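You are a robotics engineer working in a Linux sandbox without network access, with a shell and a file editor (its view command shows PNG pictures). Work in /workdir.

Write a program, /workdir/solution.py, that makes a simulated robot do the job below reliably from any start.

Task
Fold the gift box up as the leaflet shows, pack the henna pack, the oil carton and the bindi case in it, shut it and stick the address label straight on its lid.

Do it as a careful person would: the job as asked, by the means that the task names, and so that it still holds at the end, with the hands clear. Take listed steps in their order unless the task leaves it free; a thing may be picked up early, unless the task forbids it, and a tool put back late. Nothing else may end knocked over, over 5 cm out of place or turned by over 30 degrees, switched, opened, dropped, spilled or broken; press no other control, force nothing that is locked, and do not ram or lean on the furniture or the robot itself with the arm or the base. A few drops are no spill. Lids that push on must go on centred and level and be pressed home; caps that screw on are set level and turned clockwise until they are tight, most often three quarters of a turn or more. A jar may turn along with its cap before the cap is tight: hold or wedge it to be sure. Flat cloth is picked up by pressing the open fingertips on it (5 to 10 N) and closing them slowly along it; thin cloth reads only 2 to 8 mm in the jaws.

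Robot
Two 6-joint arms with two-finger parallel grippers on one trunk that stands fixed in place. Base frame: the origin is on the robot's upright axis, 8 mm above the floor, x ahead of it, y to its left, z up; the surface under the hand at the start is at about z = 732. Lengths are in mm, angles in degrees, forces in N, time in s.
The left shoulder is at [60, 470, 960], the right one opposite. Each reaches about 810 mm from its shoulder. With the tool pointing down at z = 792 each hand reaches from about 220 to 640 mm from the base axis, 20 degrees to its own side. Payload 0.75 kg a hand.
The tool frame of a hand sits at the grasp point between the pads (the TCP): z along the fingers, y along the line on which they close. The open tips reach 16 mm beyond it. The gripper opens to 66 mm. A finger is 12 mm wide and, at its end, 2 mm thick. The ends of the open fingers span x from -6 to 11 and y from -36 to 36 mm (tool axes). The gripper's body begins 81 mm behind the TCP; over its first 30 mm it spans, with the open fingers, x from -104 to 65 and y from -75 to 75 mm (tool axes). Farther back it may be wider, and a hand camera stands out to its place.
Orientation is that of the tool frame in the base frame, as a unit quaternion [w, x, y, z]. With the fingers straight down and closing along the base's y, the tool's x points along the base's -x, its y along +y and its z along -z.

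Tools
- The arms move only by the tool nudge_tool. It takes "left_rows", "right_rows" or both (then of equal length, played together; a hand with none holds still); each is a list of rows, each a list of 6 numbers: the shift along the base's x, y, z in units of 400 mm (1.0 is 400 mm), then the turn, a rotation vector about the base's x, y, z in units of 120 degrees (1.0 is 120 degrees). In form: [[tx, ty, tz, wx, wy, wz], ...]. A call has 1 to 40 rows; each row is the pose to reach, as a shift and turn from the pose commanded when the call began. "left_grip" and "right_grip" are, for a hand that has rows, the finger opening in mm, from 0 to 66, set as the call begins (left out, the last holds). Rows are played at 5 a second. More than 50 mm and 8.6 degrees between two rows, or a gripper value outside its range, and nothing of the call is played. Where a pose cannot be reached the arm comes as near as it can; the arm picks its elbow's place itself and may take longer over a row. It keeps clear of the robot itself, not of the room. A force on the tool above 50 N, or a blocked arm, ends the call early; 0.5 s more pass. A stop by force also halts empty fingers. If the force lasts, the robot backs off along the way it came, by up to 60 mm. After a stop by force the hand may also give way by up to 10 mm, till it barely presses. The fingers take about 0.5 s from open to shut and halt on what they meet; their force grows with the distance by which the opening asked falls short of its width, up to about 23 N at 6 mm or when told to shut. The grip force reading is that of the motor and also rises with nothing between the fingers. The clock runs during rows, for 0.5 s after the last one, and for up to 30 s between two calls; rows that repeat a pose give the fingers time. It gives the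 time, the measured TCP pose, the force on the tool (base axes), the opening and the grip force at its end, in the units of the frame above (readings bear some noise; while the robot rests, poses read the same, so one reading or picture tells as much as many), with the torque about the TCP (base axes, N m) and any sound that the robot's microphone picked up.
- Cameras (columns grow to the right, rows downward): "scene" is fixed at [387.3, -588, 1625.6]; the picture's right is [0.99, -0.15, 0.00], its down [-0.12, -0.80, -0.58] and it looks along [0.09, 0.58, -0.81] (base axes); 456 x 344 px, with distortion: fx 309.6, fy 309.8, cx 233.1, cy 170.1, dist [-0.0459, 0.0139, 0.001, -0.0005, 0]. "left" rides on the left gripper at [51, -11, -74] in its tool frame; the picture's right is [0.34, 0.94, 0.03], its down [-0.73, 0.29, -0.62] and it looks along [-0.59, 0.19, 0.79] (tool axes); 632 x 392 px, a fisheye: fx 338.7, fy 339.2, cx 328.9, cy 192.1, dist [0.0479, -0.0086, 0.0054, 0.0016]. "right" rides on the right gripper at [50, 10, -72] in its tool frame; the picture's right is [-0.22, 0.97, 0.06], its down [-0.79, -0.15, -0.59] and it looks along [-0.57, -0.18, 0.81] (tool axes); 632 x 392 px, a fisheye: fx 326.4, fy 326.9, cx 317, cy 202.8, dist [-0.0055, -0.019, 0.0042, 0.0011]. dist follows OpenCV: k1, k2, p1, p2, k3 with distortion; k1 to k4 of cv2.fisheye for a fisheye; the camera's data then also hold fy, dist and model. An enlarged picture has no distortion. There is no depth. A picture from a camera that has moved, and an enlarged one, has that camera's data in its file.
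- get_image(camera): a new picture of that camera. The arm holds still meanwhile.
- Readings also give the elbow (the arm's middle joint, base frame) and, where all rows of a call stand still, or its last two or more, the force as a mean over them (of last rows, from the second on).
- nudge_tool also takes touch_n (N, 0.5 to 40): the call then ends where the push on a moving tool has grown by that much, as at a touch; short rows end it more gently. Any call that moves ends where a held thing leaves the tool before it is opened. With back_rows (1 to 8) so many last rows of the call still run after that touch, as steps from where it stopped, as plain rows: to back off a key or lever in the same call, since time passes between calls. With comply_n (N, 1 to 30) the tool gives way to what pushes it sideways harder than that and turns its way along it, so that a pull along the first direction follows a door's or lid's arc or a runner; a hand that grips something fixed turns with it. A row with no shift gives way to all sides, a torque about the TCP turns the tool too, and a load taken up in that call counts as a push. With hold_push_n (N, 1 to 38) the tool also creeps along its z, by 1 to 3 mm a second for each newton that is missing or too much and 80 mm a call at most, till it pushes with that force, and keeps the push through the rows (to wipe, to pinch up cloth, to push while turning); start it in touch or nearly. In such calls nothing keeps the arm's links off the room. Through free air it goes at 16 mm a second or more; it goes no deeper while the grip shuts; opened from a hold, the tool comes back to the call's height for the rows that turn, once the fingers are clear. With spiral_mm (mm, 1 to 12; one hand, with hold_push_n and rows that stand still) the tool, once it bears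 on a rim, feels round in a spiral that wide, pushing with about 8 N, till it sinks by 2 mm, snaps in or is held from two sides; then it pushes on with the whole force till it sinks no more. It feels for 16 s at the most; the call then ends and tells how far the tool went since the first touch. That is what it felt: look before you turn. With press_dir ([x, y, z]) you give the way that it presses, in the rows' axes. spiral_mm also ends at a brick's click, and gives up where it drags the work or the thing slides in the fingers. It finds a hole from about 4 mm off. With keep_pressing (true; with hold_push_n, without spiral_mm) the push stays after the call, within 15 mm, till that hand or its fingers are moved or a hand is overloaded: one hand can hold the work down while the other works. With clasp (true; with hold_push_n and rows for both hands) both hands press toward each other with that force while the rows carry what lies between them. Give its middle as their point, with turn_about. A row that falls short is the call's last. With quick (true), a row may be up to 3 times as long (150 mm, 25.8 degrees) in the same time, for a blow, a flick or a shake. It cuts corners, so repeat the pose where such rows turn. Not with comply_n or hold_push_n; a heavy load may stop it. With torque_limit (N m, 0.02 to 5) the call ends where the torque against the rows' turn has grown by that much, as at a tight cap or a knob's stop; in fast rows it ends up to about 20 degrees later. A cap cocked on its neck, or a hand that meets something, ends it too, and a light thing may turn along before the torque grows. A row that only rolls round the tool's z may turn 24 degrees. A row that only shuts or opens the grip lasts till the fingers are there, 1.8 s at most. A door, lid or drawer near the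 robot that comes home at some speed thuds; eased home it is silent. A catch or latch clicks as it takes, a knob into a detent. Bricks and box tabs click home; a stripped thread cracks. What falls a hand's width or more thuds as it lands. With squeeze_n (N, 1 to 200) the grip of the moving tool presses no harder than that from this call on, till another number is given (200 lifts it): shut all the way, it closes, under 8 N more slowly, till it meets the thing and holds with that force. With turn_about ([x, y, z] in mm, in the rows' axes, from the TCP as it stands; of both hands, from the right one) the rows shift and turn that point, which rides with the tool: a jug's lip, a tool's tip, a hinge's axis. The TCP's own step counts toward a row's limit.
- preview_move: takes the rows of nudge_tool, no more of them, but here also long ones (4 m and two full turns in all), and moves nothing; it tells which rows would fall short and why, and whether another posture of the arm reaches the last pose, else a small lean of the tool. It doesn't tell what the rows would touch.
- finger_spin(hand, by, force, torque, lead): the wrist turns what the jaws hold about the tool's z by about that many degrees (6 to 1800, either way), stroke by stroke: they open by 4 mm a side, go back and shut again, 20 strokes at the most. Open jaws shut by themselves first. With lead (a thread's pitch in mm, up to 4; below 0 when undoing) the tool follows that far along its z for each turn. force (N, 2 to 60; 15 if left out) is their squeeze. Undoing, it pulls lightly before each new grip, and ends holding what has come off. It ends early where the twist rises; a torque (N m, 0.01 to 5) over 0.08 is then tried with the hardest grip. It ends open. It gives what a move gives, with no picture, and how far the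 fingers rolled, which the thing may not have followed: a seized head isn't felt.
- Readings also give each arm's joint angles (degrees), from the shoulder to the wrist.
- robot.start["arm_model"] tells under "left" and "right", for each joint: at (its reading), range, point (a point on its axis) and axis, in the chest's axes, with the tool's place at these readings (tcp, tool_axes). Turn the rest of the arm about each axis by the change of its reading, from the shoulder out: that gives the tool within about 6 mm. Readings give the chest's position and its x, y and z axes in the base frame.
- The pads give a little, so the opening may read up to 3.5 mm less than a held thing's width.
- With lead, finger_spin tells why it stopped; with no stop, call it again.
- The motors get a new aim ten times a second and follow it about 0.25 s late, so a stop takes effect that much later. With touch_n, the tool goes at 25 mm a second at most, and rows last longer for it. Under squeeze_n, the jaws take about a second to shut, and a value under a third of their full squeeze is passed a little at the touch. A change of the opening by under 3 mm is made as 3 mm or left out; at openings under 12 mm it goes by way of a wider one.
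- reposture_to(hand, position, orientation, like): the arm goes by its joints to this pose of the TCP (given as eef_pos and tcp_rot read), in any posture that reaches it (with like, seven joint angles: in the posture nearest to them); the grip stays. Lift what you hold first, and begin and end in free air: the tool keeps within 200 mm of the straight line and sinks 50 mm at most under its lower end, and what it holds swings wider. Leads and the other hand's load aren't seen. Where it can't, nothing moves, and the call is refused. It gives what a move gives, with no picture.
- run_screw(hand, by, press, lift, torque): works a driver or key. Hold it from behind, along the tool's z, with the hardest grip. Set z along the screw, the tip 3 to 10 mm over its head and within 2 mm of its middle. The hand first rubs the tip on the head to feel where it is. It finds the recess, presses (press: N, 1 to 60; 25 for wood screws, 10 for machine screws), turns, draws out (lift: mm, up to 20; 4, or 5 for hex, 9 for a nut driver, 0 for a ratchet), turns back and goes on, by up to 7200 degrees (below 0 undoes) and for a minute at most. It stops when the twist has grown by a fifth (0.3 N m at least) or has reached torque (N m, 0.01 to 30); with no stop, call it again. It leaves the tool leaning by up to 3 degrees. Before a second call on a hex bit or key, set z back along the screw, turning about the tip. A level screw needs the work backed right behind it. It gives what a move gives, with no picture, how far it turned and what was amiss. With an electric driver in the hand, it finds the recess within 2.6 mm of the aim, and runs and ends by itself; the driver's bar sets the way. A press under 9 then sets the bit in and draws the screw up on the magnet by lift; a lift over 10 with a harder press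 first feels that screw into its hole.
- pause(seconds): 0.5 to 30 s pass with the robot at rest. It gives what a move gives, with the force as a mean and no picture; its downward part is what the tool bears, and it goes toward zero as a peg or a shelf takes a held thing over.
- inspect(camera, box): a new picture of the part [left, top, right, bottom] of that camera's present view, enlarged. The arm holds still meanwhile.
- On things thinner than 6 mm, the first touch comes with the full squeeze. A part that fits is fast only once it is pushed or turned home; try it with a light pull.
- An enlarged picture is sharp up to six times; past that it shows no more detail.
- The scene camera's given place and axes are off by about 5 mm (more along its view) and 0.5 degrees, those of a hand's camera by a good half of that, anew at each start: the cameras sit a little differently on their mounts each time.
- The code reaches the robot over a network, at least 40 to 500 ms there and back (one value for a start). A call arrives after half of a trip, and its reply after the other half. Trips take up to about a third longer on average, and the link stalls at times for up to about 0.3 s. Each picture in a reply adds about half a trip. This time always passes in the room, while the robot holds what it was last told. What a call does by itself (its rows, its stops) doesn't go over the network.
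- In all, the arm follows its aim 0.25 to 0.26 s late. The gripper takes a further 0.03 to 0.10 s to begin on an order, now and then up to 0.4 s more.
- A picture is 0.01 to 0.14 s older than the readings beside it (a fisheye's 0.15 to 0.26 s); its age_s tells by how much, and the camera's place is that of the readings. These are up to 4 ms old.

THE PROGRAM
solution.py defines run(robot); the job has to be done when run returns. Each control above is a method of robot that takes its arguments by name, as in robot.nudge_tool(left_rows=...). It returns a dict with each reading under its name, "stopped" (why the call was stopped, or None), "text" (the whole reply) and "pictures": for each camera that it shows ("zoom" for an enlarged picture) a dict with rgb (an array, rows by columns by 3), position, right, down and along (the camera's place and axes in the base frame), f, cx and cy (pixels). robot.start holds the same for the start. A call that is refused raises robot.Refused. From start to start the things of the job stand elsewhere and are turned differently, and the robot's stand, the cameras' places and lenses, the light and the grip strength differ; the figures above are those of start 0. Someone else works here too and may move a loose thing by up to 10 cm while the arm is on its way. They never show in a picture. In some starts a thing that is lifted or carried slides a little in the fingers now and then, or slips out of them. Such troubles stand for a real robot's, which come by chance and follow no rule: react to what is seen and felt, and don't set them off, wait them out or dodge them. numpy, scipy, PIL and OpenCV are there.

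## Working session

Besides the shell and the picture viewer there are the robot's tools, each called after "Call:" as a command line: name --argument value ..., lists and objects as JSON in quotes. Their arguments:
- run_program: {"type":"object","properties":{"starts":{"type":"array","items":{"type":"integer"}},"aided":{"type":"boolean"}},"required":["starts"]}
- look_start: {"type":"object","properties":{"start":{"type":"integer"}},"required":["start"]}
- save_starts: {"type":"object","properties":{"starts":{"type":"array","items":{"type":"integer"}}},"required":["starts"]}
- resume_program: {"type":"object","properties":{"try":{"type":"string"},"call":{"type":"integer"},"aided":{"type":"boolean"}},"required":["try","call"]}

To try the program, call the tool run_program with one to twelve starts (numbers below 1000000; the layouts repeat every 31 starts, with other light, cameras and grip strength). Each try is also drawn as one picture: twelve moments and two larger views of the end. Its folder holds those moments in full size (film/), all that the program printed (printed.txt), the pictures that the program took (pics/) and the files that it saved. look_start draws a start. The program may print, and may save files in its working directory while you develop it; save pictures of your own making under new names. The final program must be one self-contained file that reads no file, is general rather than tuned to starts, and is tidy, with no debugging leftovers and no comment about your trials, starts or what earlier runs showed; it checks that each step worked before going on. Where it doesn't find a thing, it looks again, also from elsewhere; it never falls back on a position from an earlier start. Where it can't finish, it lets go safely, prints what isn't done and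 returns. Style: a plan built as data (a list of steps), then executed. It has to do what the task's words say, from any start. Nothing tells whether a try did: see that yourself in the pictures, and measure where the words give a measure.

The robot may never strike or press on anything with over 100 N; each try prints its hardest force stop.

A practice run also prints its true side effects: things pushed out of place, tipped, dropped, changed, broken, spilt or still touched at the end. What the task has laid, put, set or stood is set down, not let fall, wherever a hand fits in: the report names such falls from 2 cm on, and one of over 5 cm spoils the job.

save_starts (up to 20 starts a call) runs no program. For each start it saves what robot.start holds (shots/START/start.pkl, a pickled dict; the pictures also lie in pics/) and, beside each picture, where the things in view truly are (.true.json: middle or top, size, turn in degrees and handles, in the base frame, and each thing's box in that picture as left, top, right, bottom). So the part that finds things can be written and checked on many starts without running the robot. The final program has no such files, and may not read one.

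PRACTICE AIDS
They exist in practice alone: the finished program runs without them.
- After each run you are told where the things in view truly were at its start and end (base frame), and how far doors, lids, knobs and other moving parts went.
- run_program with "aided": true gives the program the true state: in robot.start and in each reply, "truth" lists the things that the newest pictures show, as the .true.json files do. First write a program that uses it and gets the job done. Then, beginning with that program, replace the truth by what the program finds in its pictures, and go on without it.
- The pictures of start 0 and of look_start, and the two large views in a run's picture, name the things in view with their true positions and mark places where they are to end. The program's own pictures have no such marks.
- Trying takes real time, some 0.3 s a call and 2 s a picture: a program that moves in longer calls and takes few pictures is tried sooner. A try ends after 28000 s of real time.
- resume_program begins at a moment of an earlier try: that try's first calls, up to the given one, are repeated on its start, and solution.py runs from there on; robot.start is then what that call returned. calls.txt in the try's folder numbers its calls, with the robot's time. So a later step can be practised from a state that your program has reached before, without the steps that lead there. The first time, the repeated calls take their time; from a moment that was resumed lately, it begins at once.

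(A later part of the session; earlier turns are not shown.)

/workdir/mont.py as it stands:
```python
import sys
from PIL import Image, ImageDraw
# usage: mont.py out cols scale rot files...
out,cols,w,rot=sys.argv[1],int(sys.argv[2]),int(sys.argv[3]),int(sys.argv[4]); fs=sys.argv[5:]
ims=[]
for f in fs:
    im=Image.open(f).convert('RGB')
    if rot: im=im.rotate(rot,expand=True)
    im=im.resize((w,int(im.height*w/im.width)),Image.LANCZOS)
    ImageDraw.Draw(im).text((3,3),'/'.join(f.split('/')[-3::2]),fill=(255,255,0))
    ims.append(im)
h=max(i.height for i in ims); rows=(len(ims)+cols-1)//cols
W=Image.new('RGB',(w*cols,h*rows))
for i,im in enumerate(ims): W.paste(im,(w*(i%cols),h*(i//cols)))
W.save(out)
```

View /tmp/in.png

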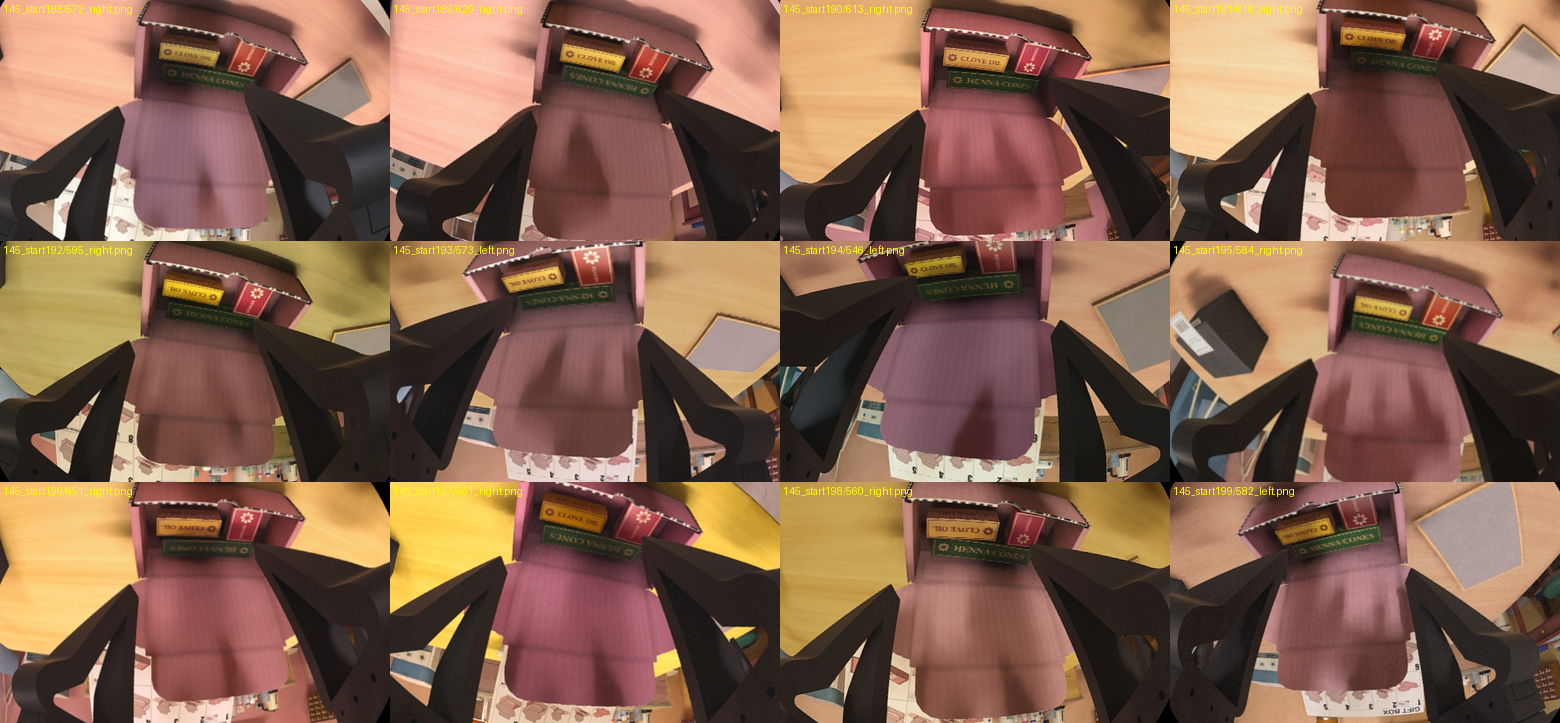

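View /tmp/end.png

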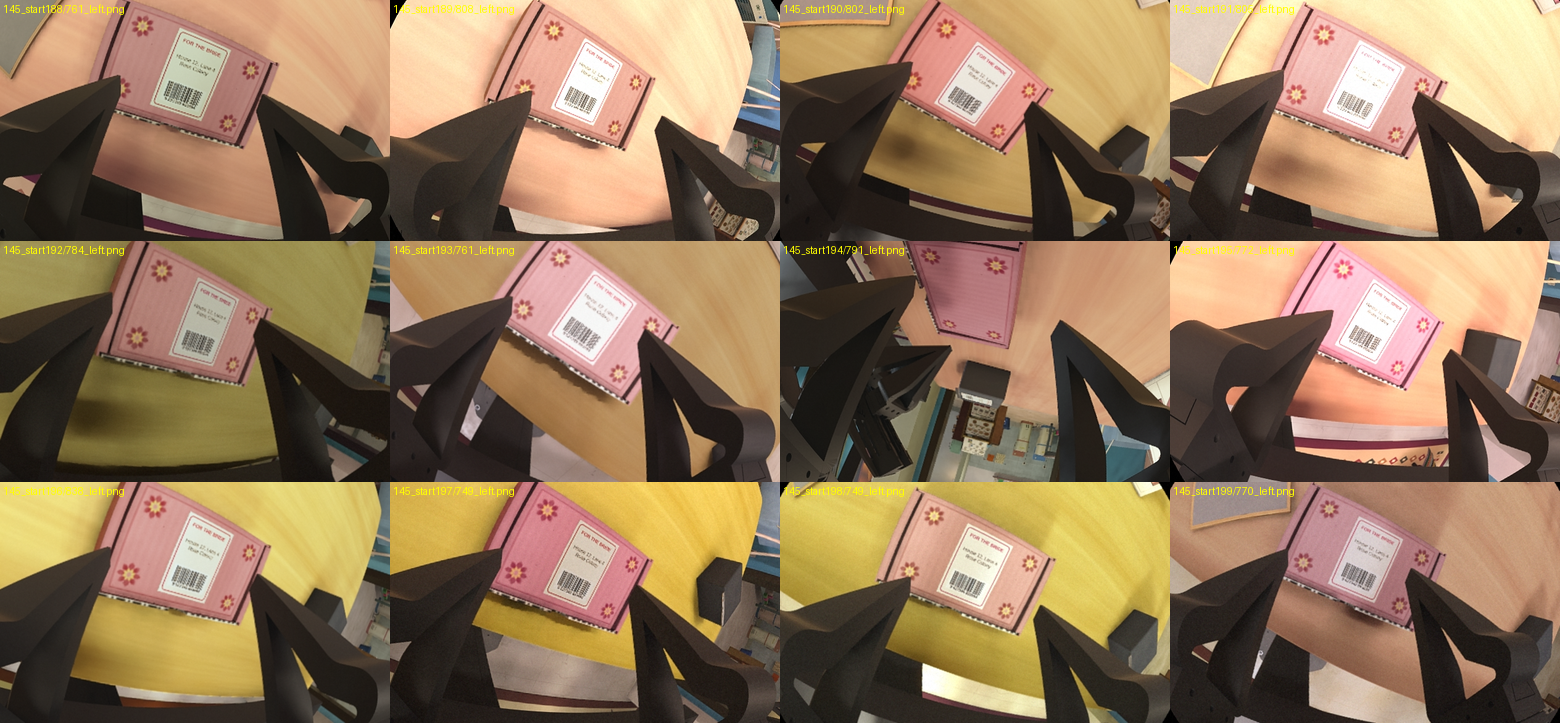

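```bash
cd /workdir && ls runs/145_start194; grep -n "" runs/145_start194/calls.txt | sed -n '700,800p' | cut -c1-200; ls runs/145_start194/film
```

```text
calls.txt
film
film.png
pics
printed.txt
solution.py
700:700 1604.4 s nudge_tool
701:701 1604.7 s get_image
702:702 1607.2 s nudge_tool
703:703 1612.9 s nudge_tool
704:704 1618.3 s nudge_tool
705:705 1619.5 s nudge_tool
706:706 1621.2 s nudge_tool
707:707 1621.5 s get_image
708:708 1623.6 s nudge_tool
709:709 1623.9 s get_image
710:710 1626.4 s nudge_tool
711:711 1627.6 s nudge_tool
712:712 1627.9 s get_image
713:713 1632.7 s nudge_tool
714:714 1633.7 s nudge_tool
715:715 1634.0 s get_image
716:716 1643.1 s nudge_tool
717:717 1645.0 s nudge_tool
718:718 1645.3 s preview_move
719:719 1647.1 s nudge_tool
720:720 1649.7 s nudge_tool
721:721 1651.1 s nudge_tool
722:722 1652.7 s nudge_tool
723:723 1654.5 s nudge_tool
724:724 1658.9 s nudge_tool
725:725 1663.1 s nudge_tool
726:726 1664.6 s nudge_tool
727:727 1668.8 s nudge_tool
728:728 1669.1 s get_image
729:729 1671.2 s nudge_tool
730:730 1671.5 s get_image
731:731 1674.0 s nudge_tool
732:732 1675.2 s nudge_tool
733:733 1676.4 s nudge_tool
734:734 1678.2 s nudge_tool
735:735 1679.3 s nudge_tool
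736:736 1680.5 s nudge_tool
737:737 1682.3 s nudge_tool
738:738 1688.1 s nudge_tool
739:739 1693.5 s nudge_tool
00_0s.png
01_56s.png
02_95s.png
03_167s.png
04_272s.png
05_379s.png
06_593s.png
07_780s.png
08_960s.png
09_1183s.png
10_1388s.png
11_1694s.png
```

```bash
cd /workdir && ls runs/145_start194/pics | tail -34 | grep png | tr '\n' ' '; P=runs/145_start194/pics; python3 mont.py /tmp/m.png 3 620 0 $P/707_right.png $P/709_right.png $P/715_right.png $P/718_right.png $P/731_left.png $P/733_left.png $P/740_right.png $P/742_right.png $P/745_right.png; grep -n "" runs/145_start194/calls.txt | sed -n '640,702p' | cut -c1-200
```

```text
709_right.png 715_right.png 718_right.png 731_left.png 733_left.png 740_right.png 742_right.png 745_right.png 748_right.png 761_left.png 763_left.png 769_right.png 772_right.png 775_right.png 778_right.png 791_left.png 793_left.png 640:640 1458.1 s nudge_tool
641:641 1460.3 s nudge_tool
642:642 1462.5 s nudge_tool
643:643 1466.8 s nudge_tool
644:644 1468.4 s nudge_tool
645:645 1468.7 s get_image
646:646 1469.1 s get_image
647:647 1472.6 s nudge_tool
648:648 1472.8 s get_image
649:649 1476.2 s nudge_tool
650:650 1484.8 s nudge_tool
651:651 1490.0 s nudge_tool
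652:652 1492.7 s nudge_tool
653:653 1493.6 s nudge_tool
654:654 1493.9 s get_image
655:655 1498.6 s nudge_tool
656:656 1499.6 s nudge_tool
657:657 1499.8 s get_image
658:658 1509.0 s nudge_tool
659:659 1511.3 s nudge_tool
660:660 1511.6 s preview_move
661:661 1513.4 s nudge_tool
662:662 1516.0 s nudge_tool
663:663 1517.5 s nudge_tool
664:664 1518.9 s nudge_tool
665:665 1520.7 s nudge_tool
666:666 1525.1 s nudge_tool
667:667 1529.7 s nudge_tool
668:668 1531.2 s nudge_tool
669:669 1535.4 s nudge_tool
670:670 1535.7 s get_image
671:671 1537.8 s nudge_tool
672:672 1538.1 s get_image
673:673 1540.6 s nudge_tool
674:674 1546.2 s nudge_tool
675:675 1551.6 s nudge_tool
676:676 1552.8 s nudge_tool
677:677 1554.6 s nudge_tool
678:678 1554.8 s get_image
679:679 1556.9 s nudge_tool
680:680 1557.2 s get_image
681:681 1559.8 s nudge_tool
682:682 1560.9 s nudge_tool
683:683 1561.2 s get_image
684:684 1566.0 s nudge_tool
685:685 1566.9 s nudge_tool
686:686 1567.2 s get_image
687:687 1576.3 s nudge_tool
688:688 1578.4 s nudge_tool
689:689 1578.7 s preview_move
690:690 1580.5 s nudge_tool
691:691 1583.1 s nudge_tool
692:692 1584.5 s nudge_tool
693:693 1586.0 s nudge_tool
694:694 1587.8 s nudge_tool
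695:695 1592.2 s nudge_tool
696:696 1596.3 s nudge_tool
697:697 1597.9 s nudge_tool
698:698 1602.1 s nudge_tool
699:699 1602.3 s get_image
700:700 1604.4 s nudge_tool
701:701 1604.7 s get_image
702:702 1607.2 s nudge_tool
```

View /tmp/m.png

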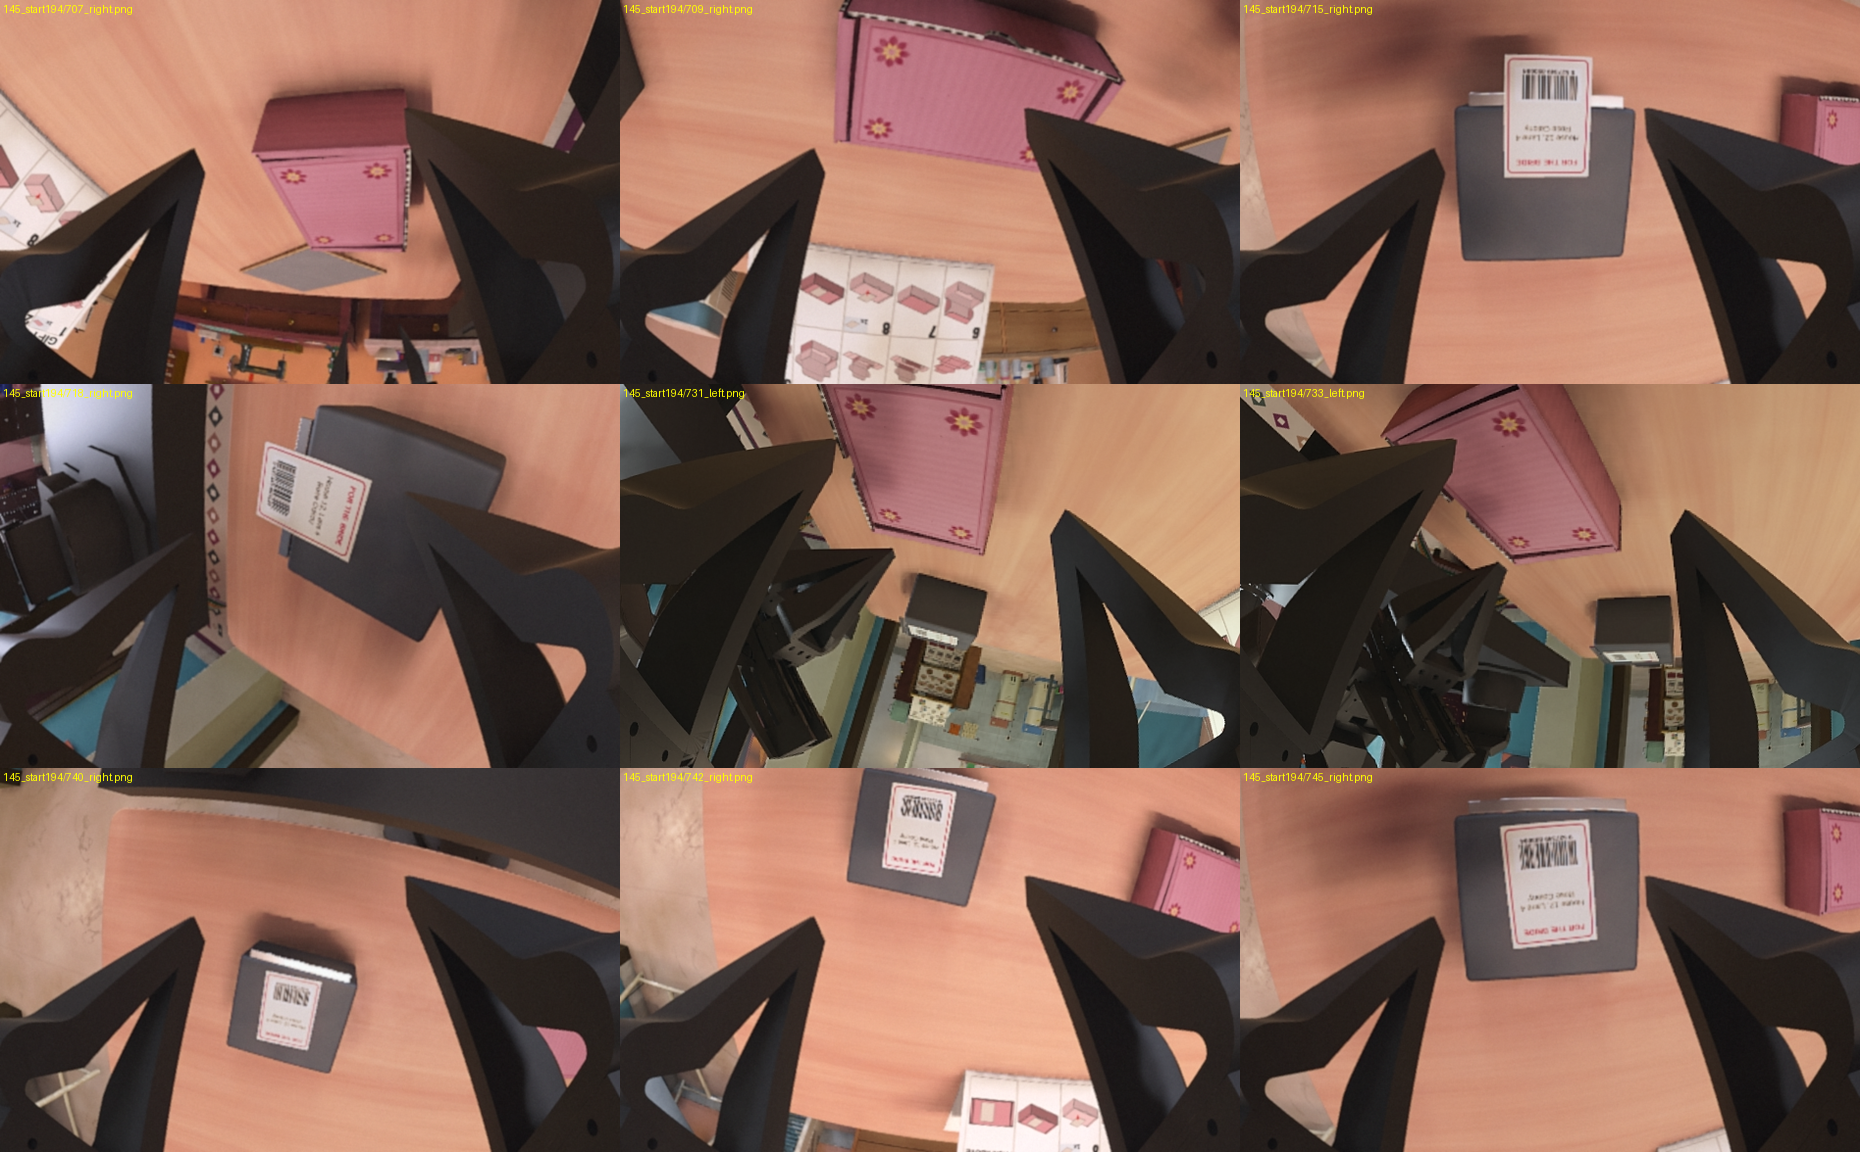

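```bash
cd /workdir && cat dev/peelx.py && cat build.py
```

```text
FIRST,STOP=None,{}
def tbox(): return true_box(Dev.truth,Dev.fresh,Dev.truth['gift box']['centre'][2]-1.5)
_survey=Job.survey
def _s(job,expected,*a):
    q=Dev.quiet; Dev.quiet=True
    try: return _survey(job,expected,*a)
    finally:
        Dev.quiet=q
        if 'gift box' in Dev.truth:
            b,A=tbox(); b=compose(job.G,b)
            log('  seen',job.box[0][:2].round(),'%.1f'%yaw_of(job.box),'err',(job.box[0]-b[0])[:2].round(1),'%.1f'%(yaw_of(job.box)-yaw_of(b)),' '.join('%s %.0f/%.0f'%(SHORT[TNAME[k]],v,A.get(k,-99)) for k,v in job.angles.items() if k in TNAME and (k in expected or abs(v-A.get(k,v))>4)))
        else: log('  seen',job.box[0][:2].round(),'%.1f'%yaw_of(job.box),' '.join('%s %.0f'%(SHORT[TNAME[k]],v) for k,v in job.angles.items() if k in expected or k in('front','back','lid')))
Job.survey=_s
_find=Job.find
def _f(job,name):
    q=Dev.quiet; Dev.quiet=True
    try: b=_find(job,name)
    finally: Dev.quiet=q
    if name in Dev.truth:
        t=true_block(name); p=compose(job.G,t.pose); log('  found',name,'err',apply(invert(p),b.pose[0]).round(1),'%.1f'%wrap(yaw_of(b.pose)-yaw_of(p),180),(b.size-t.size).round(1))
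    return b
Job.find=_f
def experiment(job):
    plan=make_plan(job); Dev.quiet=not hasattr(job,'step')
    for i in range(getattr(job,'step',0) if FIRST is None else FIRST,STOP.get(getattr(job,"step",0),len(plan))):
        job.step=i; checkpoint('s%d'%i); log('####',i,plan[i].title)
        try: carry_out(job,plan[i])
        except Failed as e:
            log('FAILED',i,traceback.format_exc()); print('FAILED',i,e)
            if job.box: snap('failed')
            return
        if i==0:
            Dev.quiet=False
            if Dev.truth: job.G=compose(job.box,invert(tbox()[0]))
    job.step=i+1; checkpoint('s%d'%(i+1)); snap('end'); job.rest(HANDS); print('OK')

def experiment(job):
    Dev.quiet=True; plan=make_plan(job); carry_out(job,plan[0]); job.G=compose(job.box,invert(tbox()[0])); carry_out(job,plan[1]); carry_out(job,plan[2]); Dev.quiet=False
    job.step=28; checkpoint('p')
    if job.things[LABEL].pose[0][0]<300: carry_out(job,plan[28]._replace(tries=1))
    else: carry_out(job,plan[3]); carry_out(job,plan[4])
import sys,glob,base64,zlib,re,pickle
src=''.join(open(f).read() for f in sorted(glob.glob('/workdir/src/*.py')))
if sys.argv[1]=='final':
    out='\n'.join(l for l in src.split('\n') if not l.endswith('# DEV')); out=re.sub(r'\n{4,}','\n\n\n',out)
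else:
    st=[]
    for run,cp in zip(sys.argv[2::2],sys.argv[3::2]):
        d=sorted(glob.glob('/workdir/runs/'+run+'*'))[0]; raw=pickle.load(open(f'{d}/states.pkl','rb'))[cp]
        st.append(base64.b64encode(zlib.compress(raw)).decode())
        print('resume',d.split('/')[-1],'call',pickle.loads(raw)['calls'])
    out=src+open('/workdir/dev/model.py').read()+open('/workdir/dev/hooks.py').read()+open('/workdir/dev/survey.py').read()+'\nSTATE=%r\n'%st+open('/workdir/dev/'+sys.argv[1]+'.py').read()
compile(out,'solution.py','exec'); open('/workdir/solution.py','w').write(out)
```

```bash
cd /workdir && cat src/20_motion* && cat src/70_plan*
```

```text
# ---------------------------------------------------------------- motion

# Boxes round the fingers, the rail, the camera, its mount and the wrist, in the fingertips' frame.
HAND_PARTS = np.array([((-19, -50, -40), (16, 50, 0)), ((-29, -61, -90), (27, 61, -40)), ((-38, -78, -120), (20, 78, -90)),
                       ((35, -30, -125), (65, 30, -86)), ((-110, -24, -155), (-40, 24, -110)), ((-32, -32, -245), (32, 32, -120))])
BODY = np.array([(x, y, z) for y in range(-660, 661, 15)
                 for x, z in ((80, 888), (110, 888), (140, 888), (171, 888), (171, 860), (171, 830), (171, 800))], float)


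def clearance(tip, points, load=0.0):
    """How far a hand, with a load of that length across its fingertips, keeps from the nearest of some points."""
    parts = np.concatenate([HAND_PARTS, [((-load / 2 - 5, -25, -30), (load / 2 + 5, 25, 20))]]) if load else HAND_PARTS
    points = apply(invert(tip), points)[:, None]
    return np.maximum(parts[:, 0] - points, points - parts[:, 1]).max(-1).min()


def finger_shapes(width):
    """Points round each finger, in the fingertips' frame."""
    ends = [[(x, y + width / 2, z) for x in xs for y in (-1, thick)] for xs, thick, z in (((-6, 11), 3, 1), ((-25, 19), 24, -55))]
    points = np.linspace(*ends, 5).reshape(-1, 3)
    return points, points * (1, -1, 1)


class Arm:
    """One arm: where its fingertips truly are, and what to command to get them somewhere."""

    SAG = vec(0, -0.15, -0.13, -0.55, -0.4, 0)
    FRICTION = vec(0.28, 0.7, 0.38, 0.1, 0.1, 0.3)
    COMPLIANCE = vec(0.6, 0.21, 0.26, 0.85, 0.5, 1.5)
    push = np.zeros(3)
    lead = np.zeros(6)
    trims = 12

    def __init__(self, hand, reply):
        self.hand = hand
        self.offset, self.flex, self.shift = np.zeros(6), np.zeros(6), np.zeros(3)
        self.sag, self.friction = self.SAG.copy(), self.FRICTION.copy()
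        self.heading = np.zeros(6)
        self.history, self.commands = [], []
        self.read(reply)
        self.aim = self.q.copy()
        self.command = forward(hand, self.motor_angles(self.q, self.heading))[0], DOWN

    def read(self, reply):
        self.q = inverse(self.hand, read_pose(reply, self.hand))
        self.width = reply[self.hand + "_width"]

    def tip_at(self, q):
        p, r = forward(self.hand, q + self.offset + self.flex * gravity_load(self.hand, q))
        return p + self.shift + TCP_TO_TIP * r[:, 2], r

    @property
    def tip(self):
        return self.tip_at(self.q)

    @property
    def goal(self):
        return self.tip_at(self.aim)

    def joints_for(self, tip):
        q = inverse(self.hand, (tip[0] - self.shift - TCP_TO_TIP * tip[1][:, 2], tip[1])) - self.offset
        return q - self.flex * gravity_load(self.hand, q - self.flex * gravity_load(self.hand, q))

    def reaches(self, tip, margin=0.0):
        q = self.joints_for(tip)
        return bool(np.all(q > JOINT_LOW + margin) and np.all(q < JOINT_HIGH - margin))

    def within_reach(self, tip):
        """A pose itself or, if it lies just past a joint's limit, its place at the nearest attitude that the arm can take."""
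        def misfit(q):
            position, rotation = self.tip_at(q)
            return np.r_[10 * (position - tip[0]), turn_of(rotation @ tip[1].T)]

        if self.reaches(tip):
            return tip
        limits = JOINT_LOW + 0.1, JOINT_HIGH - 0.1
        fit = least_squares(misfit, np.clip(self.joints_for(tip), *limits), bounds=limits, max_nfev=30)
        if np.linalg.norm(fit.fun) > 6:
            raise Failed(f"the {self.hand} hand cannot reach along its path")
        return self.tip_at(fit.x)

    def way(self, a, b):
        """The pose at each share of the straight way between two, and the turn on it: the long way round if the wrist must unwind."""
        joints = np.array([self.joints_for(blend(a, b, share)) for share in np.linspace(0, 1, 5)])
        first, change = joints[0], joints[-1] - joints[0]
        if np.abs(np.diff(joints[:, 5])).max() < 180:
            return lambda share: blend(a, b, share), np.linalg.norm(turn_of(b[1] @ a[1].T))
        return lambda share: (blend(a, b, share)[0], self.tip_at(first + share * change)[1]), np.abs(change).sum()

    def motor_angles(self, q, heading):
        return q + self.sag * gravity_load(self.hand, q) + self.friction * heading

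    def rows_for(self, steps):
        """Rows that lead the joints by their sag, their friction and the push wanted at each pose."""
        origin, self.commands = self.command, []
        for tip, self.push in steps:
            q = self.joints_for(tip)
            _, points, axes = chain(self.hand, q)
            lead = self.COMPLIANCE * np.sum(np.cross(tip[0] - points, self.push) * axes, 1) / 1000
            self.heading = np.clip(self.heading + (q + lead - self.aim - self.lead) / 0.1, -1, 1)
            self.aim, self.lead = q, lead
            wanted = forward(self.hand, self.motor_angles(q, self.heading) + lead)
            stride = np.linalg.norm(wanted[0] - self.command[0]) / 48, np.linalg.norm(turn_of(wanted[1] @ self.command[1].T)) / 8.3
            self.command = blend(self.command, wanted, 1 / max(1, *stride))
            self.commands.append(self.command)
        return [np.r_[(p - origin[0]) / 400, turn_of(r @ origin[1].T) / 120].tolist() for p, r in self.commands]

    def halt(self):
        """After a stop the robot commands the pose at which the arm stays where it is."""
        self.command = forward(self.hand, self.q + 0.85 * self.sag * gravity_load(self.hand, self.q))
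        self.aim, self.push, self.lead, self.heading, self.trims = self.q, np.zeros(3), np.zeros(6), np.zeros(6), 1

    def cut_short(self, row):
        """The call ended at that row, as the other hand fell short."""
        self.command, self.aim, self.push = self.commands[row - 1], self.q, np.zeros(3)

    def trim(self):
        """After a move through free air: correct the command's zero by the running mean of the misses."""
        implied = forward(self.hand, self.motor_angles(self.q, self.heading))
        self.trims = self.trims + 1 if np.linalg.norm(implied[0] - self.command[0]) < 6 else 1
        self.command = blend(self.command, implied, 1 / self.trims)

    def remember(self):
        self.history.append((self.command, self.q, self.heading, gravity_load(self.hand, self.q)))

    def learn_servo(self):
        """Fit sag, friction and the command's zero to the moves remembered in free air."""
        spread = np.r_[[6.0] * 3, [0.3] * 3, 0.001, 0.02, 0.02, 0.1, 0.1, 0.001, 0.3 * self.FRICTION]

        def misfit(x):
            errors = [inverse(self.hand, (p + x[:3], r @ matrix_of(x[3:6]))) - q
                      - (self.SAG + x[6:12]) * load - (self.FRICTION + x[12:]) * heading
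                      for (p, r), q, heading, load in self.history]
            return np.r_[(np.array(errors) / vec(0.08, 0.2, 0.2, 0.2, 0.2, 0.2)).ravel(), x / spread]

        x = least_squares(misfit, np.zeros(18), loss="soft_l1", max_nfev=8).x
        self.command = self.command[0] + x[:3], self.command[1] @ matrix_of(x[3:6])
        self.sag, self.friction = self.SAG + x[6:12], self.FRICTION + x[12:]
        self.history = []


class Rig:
    """Both arms, the cameras and the microphone."""

    heard_click = False
    stops = 0
    gain = 1.0

    def __init__(self, robot):
        self.robot = robot
        self.reply = robot.start
        self.arms = {hand: Arm(hand, robot.start) for hand in HANDS}
        self.mounts = {hand: compose(invert(self.arms[hand].tip), camera_pose(robot.start["pictures"][hand]))
                       for hand in HANDS}
        self.given_mounts = dict(self.mounts)

    def spread(self, paths, speed):
        """Each hand's waypoints as one (pose, push) for each row."""
        tips = {hand: [(self.arms[hand].goal, self.arms[hand].push)] for hand in paths}
        for leg in range(max(len(path) for path in paths.values())):
            legs, count = {}, 1
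            for hand, path in paths.items():
                start, before = tips[hand][-1]
                *end, push = (*path[min(leg, len(path) - 1)], np.zeros(3))[:3]
                way, turn = self.arms[hand].way(start, end)
                legs[hand] = way, before, push - before
                count = max(count, np.linalg.norm(end[0] - start[0]) / min(speed / 5, 32), turn / min(speed / 10, 5.5),
                            np.linalg.norm(push - before) / 5)
            shares = np.linspace(0, 1, int(np.ceil(count - 1e-3)) + 1)[1:]
            for hand, (way, before, change) in legs.items():
                tips[hand] += [(self.arms[hand].within_reach(way(share)), before + share * change) for share in shares]
        return {hand: poses[1:] for hand, poses in tips.items()}

    def move(self, paths, speed=100.0, grips=None, dwell=0, **options):
        """Lead the fingertips through (position, rotation[, push]) at `speed` mm/s; two paths go in step."""
        tips = {hand: poses + poses[-1:] * dwell for hand, poses in self.spread(paths, speed).items()}
        for first in range(0, len(next(iter(tips.values()))), 40):
            call = {hand + "_rows": self.arms[hand].rows_for(poses[first:first + 40]) for hand, poses in tips.items()}
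            call.update({hand + "_grip": float(width) for hand, width in (grips or {}).items() if first == 0})
            self.play(dict(call, **options))
            if self.reply["stopped"]:
                rest = {hand: [(*arm.goal, arm.push)] for hand, arm in self.arms.items()}
                for arm in self.arms.values():
                    arm.halt()
                if "left the tool" not in self.reply["stopped"]:
                    self.stops += 1
                    raise Failed("a hand ran into something")
                row = first + int(re.search(r"\d+", self.reply["stopped"]).group())
                rest.update({hand: [(*pose, push) for pose, push in poses[min(row, len(poses)) - 1:]] for hand, poses in tips.items()})
                return self.move(rest, speed, grips, **options)

    def would_reach(self, hand, path):
        """Ask the robot whether a hand can follow a path from where it is."""
        arm = copy.copy(self.arms[hand])
        if not all(arm.reaches(pose[:2], 2) for pose in path):
            return False
        rows = arm.rows_for(self.spread({hand: path}, 150)[hand])
        return "fall short" not in self.robot.preview_move(**{hand + "_rows": rows})["text"]

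    def play(self, call):
        self.reply = self.robot.nudge_tool(**call)
        for arm in self.arms.values():
            arm.read(self.reply)
        self.heard_click |= "click" in self.reply["text"]
        short = dict(re.findall(r"(left|right) hand out of reach\D*(\d+)", self.reply["text"]))
        if short:
            for hand, arm in self.arms.items():
                if hand in short:
                    arm.halt()
                elif hand + "_rows" in call:
                    arm.cut_short(int(short[OTHER[hand]]))
            raise Failed("a pose was out of reach")

    def grip(self, hand, width, **options):
        self.move({hand: [(*self.arms[hand].goal, self.arms[hand].push)]}, grips={hand: width}, dwell=3, **options)
        return self.arms[hand].width

    def look(self, camera):
        picture = self.robot.get_image(camera=camera)["pictures"][camera]
        pose = compose(self.arms[camera].tip, self.mounts[camera]) if camera in HANDS else camera_pose(picture)
        view = View(picture, pose, self.gain)
        for arm in self.arms.values():
            for finger in finger_shapes(arm.width):
                view.hide(apply(arm.tip, finger))
        return view



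# ---------------------------------------------------------------- the plan

Step = collections.namedtuple("Step", "title action check tries needs", defaults=(3, None))


def make_plan(job):
    def find(name):
        return Step(f"find the {name}", lambda: job.find(name), lambda: name in job.things, 2)

    def place(title, needs):
        return Step(f"make room to {title}", lambda: job.make_room(needs), lambda: job.has_room(needs), 8)

    def fold(title, action, angle, slack, *panels, needs=None):
        return Step(title, action, lambda: job.stands(dict.fromkeys(panels, angle), slack), 5, needs)

    def ears(side):
        return fold(f"fold in the {side} ears", lambda: job.fold_ears(side), 96, 16, f"{side} back ear", f"{side} front ear")

    def wings(title, *sides):
        return fold(title, lambda: job.crease_wing(sides), 93, 13, *(f"{side} wing" for side in sides), needs=FOR_SHUTTING)

    def pack(name, *slot):
        return Step(f"pack the {name}", lambda: job.pack(name, slot), lambda: job.packed(name), 5, FOR_PACKING)

    return [
        Step("find the flat box", job.calibrate, lambda: job.box is not None),
        find(BOARD),
        find(LABEL),
        place("fold", FOR_FOLDING),
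        fold("raise the front wall", job.raise_front, 42, 25, "front"),
        fold("crease the front wall", job.crease_front, 84, 16, "front"),
        fold("raise the back wall", job.raise_back, 62, 22, "back"),
        fold("crease the back wall", job.crease_back, 84, 16, "back"),
        ears("left"),
        ears("right"),
        fold("square the front and back walls", job.square_walls, 86, 12, "front", "back"),
        fold("raise the right side wall", lambda: job.raise_side("right"), 48, 20, "right outer"),
        Step("roll in the right side wall", job.roll_right_side, lambda: job.side_locked("right")),
        place("fold the left side wall", FOR_LEFT_WALL),
        fold("raise the left side wall", lambda: job.raise_side("left"), 48, 20, "left outer"),
        Step("roll in the left side wall", job.roll_left_side, lambda: job.side_locked("left")),
        fold("press the side walls home", lambda: job.pin_wall(HANDS), 90, 13, "left outer", "right outer"),
        place("pack", FOR_PACKING),
        pack(HENNA, 30, 0, -90, 28, 0),
        pack(OIL, -9, -32, -90, 11, 6),
        pack(BINDI, -19, 39, -180, -7, 12),
        Step("keep the oil carton clear of the lid's wing", job.clear_wing, job.wing_has_room),
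        place("shut the lid", FOR_SHUTTING),
        fold("bend the lid's wings", job.bend_wings, 76, 15, "left wing", "right wing", needs=FOR_SHUTTING),
        wings("crease the lid's left wing", "left"),
        wings("crease the lid's other wing", "right", "left"),
        fold("bend the tuck flap", job.bend_flap, 56, 16, "flap", needs=FOR_SHUTTING),
        Step("shut the lid", job.shut_lid, job.is_shut, 2),
        Step("peel the label off its feeder", job.peel_label, job.holds_label),
        Step("stick the label on the lid", job.stick_label, job.label_sits, 1),
    ]


def carry_out(job, step):
    for _ in range(step.tries):
        try:
            if step.needs and job.better_place(step.needs):
                job.make_room(step.needs)
            step.action()
        except Failed as trouble:
            print(f"Trouble at '{step.title}': {trouble}.")
            log('TROUBLE', traceback.format_exc())  # DEV
            job.draw_back()
        if step.check():
            return
        log('CHECK FAILED', step.title)  # DEV
    raise Failed("its check failed")


def run(robot):
    job = Job(Rig(robot))
    plan = make_plan(job)
    try:
        while plan:
            carry_out(job, plan[0])
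            plan.pop(0)
        print("The box is folded, packed, shut and labelled.")
    except (Failed, robot.Refused) as trouble:
        print(f"Could not {plan[0].title}: {trouble}. Not done: {'; '.join(step.title for step in plan)}.")
        with contextlib.suppress(Failed, robot.Refused):
            job.draw_back()
    if job.box:
        with contextlib.suppress(Failed, robot.Refused):
            job.rest(HANDS)
```

```bash
cd /workdir && cat dev/hooks.py && sed -n 1,140p src/50_job*
```

```text
# ======== DEV HOOKS
import pickle, base64, zlib, traceback, time
np.set_printoptions(suppress=True, precision=2, linewidth=220)
class Dev:
    states={}; calls=0; rec=[]; truth={}; views=[]; rig=None; job=None; npic=0; t0=time.process_time(); quiet=False; fresh=set()
def log(*a):
    with open('log.txt','a') as f: print(*a,file=f)
class Spy:
    def __init__(s,robot): s.r=robot; s.start=robot.start; s.Refused=robot.Refused; s.note(robot.start)
    def note(s,o):
        Dev.fresh={t['name'] for t in o.get('truth') or []}
        for t in o.get('truth') or []: Dev.truth[t['name']]=t
    def __getattr__(s,n):
        def f(**kw):
            o=getattr(s.r,n)(**kw); Dev.calls+=1; s.note(o)
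            return o
        return f
SHORT={'front wall':'F','back wall':'B','lid':'lid','tuck flap':'flap'}
for _h in HANDS:
    for _k,_v in {'front ear':'fe','back ear':'be','outer wall':'o','wall top':'t','inner wall':'i','lid wing':'w'}.items(): SHORT[_h+' '+_k]=_h[0].upper()+_v
def tstate():
    T=Dev.truth
    if 'gift box' not in T: return ''
    b=T['gift box']
    return 'box%s y%.0f t%s '%([int(v) for v in b['centre']],b['yaw']+90,b.get('tilt'))+' '.join('%s=%.0f%s'%(v,T['gift box '+k]['now'],'' if 'gift box '+k in Dev.fresh else '?') for k,v in SHORT.items() if 'gift box '+k in T and abs(T['gift box '+k]['now'])>=1)
def tchange():
    s=tstate().replace(', ',',').replace('?','').split(); old=getattr(Dev,'last',[]); Dev.last=s
    return ' '.join(x for x in s if x not in old)
_play=Rig.play
def play(self,call):
    try: return _play(self,call)
    finally:
        o=self.reply; s='#%d'%Dev.calls
        Dev.rec.append(dict(call=Dev.calls,o={k:v for k,v in o.items() if k!='pictures'},arms={h:dict(q=a.q,aim=a.aim,cmd=a.command,heading=a.heading,sag=a.sag,friction=a.friction,tip=a.tip,goal=a.goal) for h,a in self.arms.items()},hands=[h for h in HANDS if h+'_rows' in call],box=getattr(Dev.job,'box',None)))
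        Dev.states[str(Dev.calls)]=freeze()
        box=getattr(Dev.job,'box',None)
        for h in HANDS:
            if h+'_rows' in call:
                a=self.arms[h]; fr=invert(box) if box is not None else (np.zeros(3),np.eye(3))
                g=apply(fr,a.goal[0]); s+=' %s %s e%s F%s w%.0f'%(h[0].upper(),g.round(0),(apply(fr,a.tip[0])-g).round(1),(fr[1]@o[h+'_contact_force']).round(0),a.width)
        _L,_R=self.arms['left'],self.arms['right']; _g=hand_gap(_L.tip,_L.width,_R.tip,_R.width)
        if _g[0]<8: s+=' GAP %.0f %s'%_g
        notes=[l for l in o['text'].split('\n') if not l.startswith(('clock','left_','right_','chest','left joints','right joints'))]
        import re
        if not Dev.quiet or notes: log(re.sub(r' +',' ',s).replace('. ',' ').replace('.]',']').replace('[ ','['),'|',tchange(),[n[:70] for n in notes] or '')
Rig.play=play
_look=Rig.look
def look(self,c,*a,**k):
    v=_look(self,c,*a,**k)
    Dev.views.append(dict(cam=c,call=Dev.calls,lens=v.lens,png=cv2.imencode('.png',v.rgb)[1],pose=v.pose,truth=dict(Dev.truth),fresh=set(Dev.fresh),tips={h:self.arms[h].tip for h in HANDS},widths={h:self.arms[h].width for h in HANDS},box=getattr(Dev.job,'box',None),angles=dict(getattr(Dev.job,'angles',{}))))
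    return v
Rig.look=look
def snap(name,centre=(40,0,30),w=170,cams=('scene',)):
    rig=Dev.rig
    for cam in cams:
        if cam=='scene':
            v=View(Dev.scene,camera_pose(Dev.scene)); c=apply(Dev.job.box,centre); u=v.project(c); r=w*v.lens['f']/np.linalg.norm(c-v.pose[0])
            bx=np.clip(np.r_[u-[r,.75*r],u+[r,.75*r]],0,[455,343,455,343])
            rgb=rig.robot.inspect(camera='scene',box=[int(x) for x in bx])['pictures']['zoom']['rgb']
        else: rgb=rig.look(cam).rgb[::-1,::-1]
        Dev.npic+=1; cv2.imwrite('s%02d_%s_%s.png'%(Dev.npic,name,cam[0]),np.asarray(rgb,np.uint8)[...,::-1])
    log('  snap',Dev.npic,name,tstate())
def freeze():
    rig=Dev.rig
    return pickle.dumps(dict(rig={k:({a:b for a,b in v.items() if a not in('pictures','truth')} if k=='reply' else v) for k,v in rig.__dict__.items() if k not in('arms','robot')},arms={h:a.__dict__ for h,a in rig.arms.items()},job={k:({n:(b.name,b.pose,b.size) for n,b in v.items()} if k=='things' else v) for k,v in Dev.job.__dict__.items() if k not in('rig','arms','views')},calls=Dev.calls,truth=Dev.truth,scene=Dev.scene))
def checkpoint(name):
    Dev.states[name]=freeze()
    log('== checkpoint',name,'call',Dev.calls,'t %.0f cpu %.0f'%(Dev.rig.reply['clock'],time.process_time()-Dev.t0),tstate())
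def run(robot):
    spy=Spy(robot)
    if STATE:
        st=min((pickle.loads(zlib.decompress(base64.b64decode(x))) for x in STATE),key=lambda st:sum(np.linalg.norm(vec(*st['rig']['reply'][h+'_eef_pos'])-robot.start[h+'_eef_pos']) for h in HANDS))
        rig=Rig.__new__(Rig); rig.__dict__.update(st['rig']); rig.robot=spy; rig.arms={}
        for h in HANDS: rig.arms[h]=Arm.__new__(Arm); rig.arms[h].__dict__.update(st['arms'][h])
        job=Job(rig); job.__dict__.update(st['job']); job.things={n:Block(*b) for n,b in job.things.items()}; Dev.calls=st['calls']; Dev.truth=dict(st['truth'],**Dev.truth); Dev.scene=st['scene']
    else:
        rig=Rig(spy); job=Job(rig); Dev.scene=dict(robot.start['pictures']['scene'],rgb=np.zeros((1,1,3)))
    Dev.rig,Dev.job=rig,job
    try: experiment(job)
    except Exception: log(traceback.format_exc()); print(traceback.format_exc()[-50:])
    pickle.dump(Dev.views,open('views.pkl','wb'))
    pickle.dump(Dev.states,open('states.pkl','wb'))
    pickle.dump(Dev.rec,open('rec.pkl','wb'))
    log('END',tstate())
def draw(*a,**k): pass

def relocate(job):
    job.box,job.angles=true_box(Dev.truth,Dev.fresh,job.box[0][2]); log('  relocate',job.box[0],'%.1f'%yaw_of(job.box))

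# ---------------------------------------------------------------- moves in the box's frame

MIRROR = {"left": np.eye(3), "right": np.diag([1.0, -1, 1])}
NO_PUSH = (0, 0, 0)
GRASP_HEIGHT = 5.0
GENTLE_GRIP = 3.5
KEPT_SHARE = 0.6  # of the angle at which a crease was held
LID_MIDDLE, LID_HEIGHT = 2.0, 52.5
WING_FACE = 75.5  # from the box's middle
FLOOR_GRID = np.moveaxis(np.mgrid[-46:47, -80:81, 0:1][..., 0], 0, -1)


def attitude(back=0.0, out=0.0, roll=0.0):
    """A left hand that leans toward the box's front and to its own side.

    At roll 0 it closes along y, at roll -90 along x with its camera on the outer side.
    """
    return matrix_of([-out, -back, 0]) @ rz(roll) @ DOWN


def at(point, rotation, finger=(0, 0, 0), push=NO_PUSH):
    """The waypoint that puts a spot on the fingertips at a point, pushing there."""
    return vec(*point) - rotation @ vec(*finger), rotation, vec(*push)


def nearer_hand(pose):
    return "left" if pose[0][1] > 0 else "right"


def each(hands):
    return (hands,) if hands in HANDS else hands


def sweep(first, last, step=10.0):
    return np.linspace(first, last, int(np.ceil(abs(last - first) / step)) + 1)


class Hinge:
    """A crease through a point; its panel points one way when flat and another when folded square."""

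    def __init__(self, point, flat, square=(0, 0, 1)):
        self.point, self.flat, self.square = vec(*point), vec(*flat), vec(*square)

    def along(self, angle):
        return self.flat * cos(angle) + self.square * sin(angle)

    def onward(self, angle):
        return self.along(angle + 90)

    def behind(self, angle, radius, depth=CARD / 2):
        return self.point + radius * self.along(angle) - depth * self.onward(angle)


class Job:
    """The robot at work. Waypoints are written for the left hand and mirrored for the right one."""

    def __init__(self, rig):
        self.rig, self.arms = rig, rig.arms
        self.box = self.first_place = self.last_seen = None
        self.angles = dict.fromkeys(PANELS, 0.0)
        self.things = {}
        self.clicked, self.laid_in = set(), set()
        self.slides, self.stroke_length, self.firmness, self.feeder_leeway = 0, np.inf, 1.0, 38.0
        self.clings = self.pressed_home = False

    @property
    def near(self):
        return nearer_hand(self.box)

    def placed(self, hand, waypoint, frame=None):
        m, frame, (position, rotation, push) = MIRROR[hand], frame or self.box, waypoint
        return *compose(frame, (m @ position, m @ rotation @ m)), frame[1] @ m @ push

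    def move(self, hands, path, speed=100.0, grip=None, dwell=0, frame=None, **options):
        """Follow waypoints. A hand that holds the box down braces it against the other hand's push."""
        paths = {hand: [self.placed(hand, waypoint, frame) for waypoint in path] for hand in each(hands)}
        grips = None if grip is None else dict.fromkeys(paths, grip)
        for hand, arm in self.arms.items():
            if hand not in paths and arm.push[2] < -20:
                paths[hand] = [(*arm.goal, vec(*-0.7 * push[:2], arm.push[2])) for _, _, push in paths[OTHER[hand]]]
        self.rig.move(paths, speed, grips, dwell, **options)

    def unplaced(self, hand, pose, frame=None):
        m, (position, rotation) = MIRROR[hand], compose(invert(frame or self.box), pose)
        return m @ position, m @ rotation @ m

    def where(self, hand, finger=(0, 0, 0)):
        return apply(self.unplaced(hand, self.arms[hand].tip), finger)

    def wait(self, seconds):
        self.rig.robot.pause(seconds=seconds)

    def rise(self, hand, height):
        position, rotation = self.unplaced(hand, self.arms[hand].goal)
        if position[2] < height:
            self.move(hand, [at(position, rotation), at((*position[:2], height), rotation)], 120)

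    def hover(self, hand, point, rotation, dwell=0):
        """Go to a pose in free air, shifted clear of the robot's body if need be."""
        while clearance(self.placed(hand, at(point, rotation))[:2], BODY) < 5:
            point = point + vec(5, 0, 3)
        self.move(hand, [at(point, rotation)], 150, dwell=dwell)

    def stand_by(self, hand, roll=-90):
        self.rise(hand, 75)
        self.hover(hand, (-15, 175, 125), attitude(10, 20, roll))
        self.arms[hand].trim()

    def is_free(self, hand, tip):
        return self.arms[hand].reaches(tip, 4) and clearance(tip, BODY) > 13

    def can_follow(self, hand, path, frame=None):
        return all(self.is_free(hand, self.placed(hand, waypoint, frame)[:2]) for waypoint in path)

    def obstacles(self):
        """Points on the robot's body and on the box."""
        poses = panel_poses(self.angles).values()
        return np.vstack([BODY] + [apply(compose(self.box, pose), points[::2]) for pose, (points, _) in zip(poses, Edges.RIMS)])

    def travel(self, hand, target, height, grip=None, load=0.0):
        """Go by the joints from above where the hand is to above a pose, over whatever is in the way."""
        arm, top, obstacles = self.arms[hand], self.box[0][2] + height, self.obstacles()
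        ends = [arm.joints_for((vec(*position[:2], max(position[2], top)), rotation)) for position, rotation in (arm.goal, target[:2])]
        path = [arm.tip_at(q) for q in np.linspace(*ends, int(np.abs(ends[1] - ends[0]).max() / 5) + 2)]
        for position, rotation in path:
            position[2] = max(position[2], top)
            while clearance((position, rotation), obstacles, load) < 10:
                position[2] += 10
        for (position, rotation), z in zip(path, ndi.maximum_filter1d([position[2] for position, _ in path], 3)):
            if arm.reaches((vec(*position[:2], z), rotation), 1):
                position[2] = z
        self.rig.move({hand: path}, 160, None if grip is None else {hand: grip})

    def rest(self, hands):
        for hand in each(hands):
            self.travel(hand, rest_pose(hand), 110)

    def draw_back(self):
        """Let go, and take each hand out of the work along its fingers."""
```

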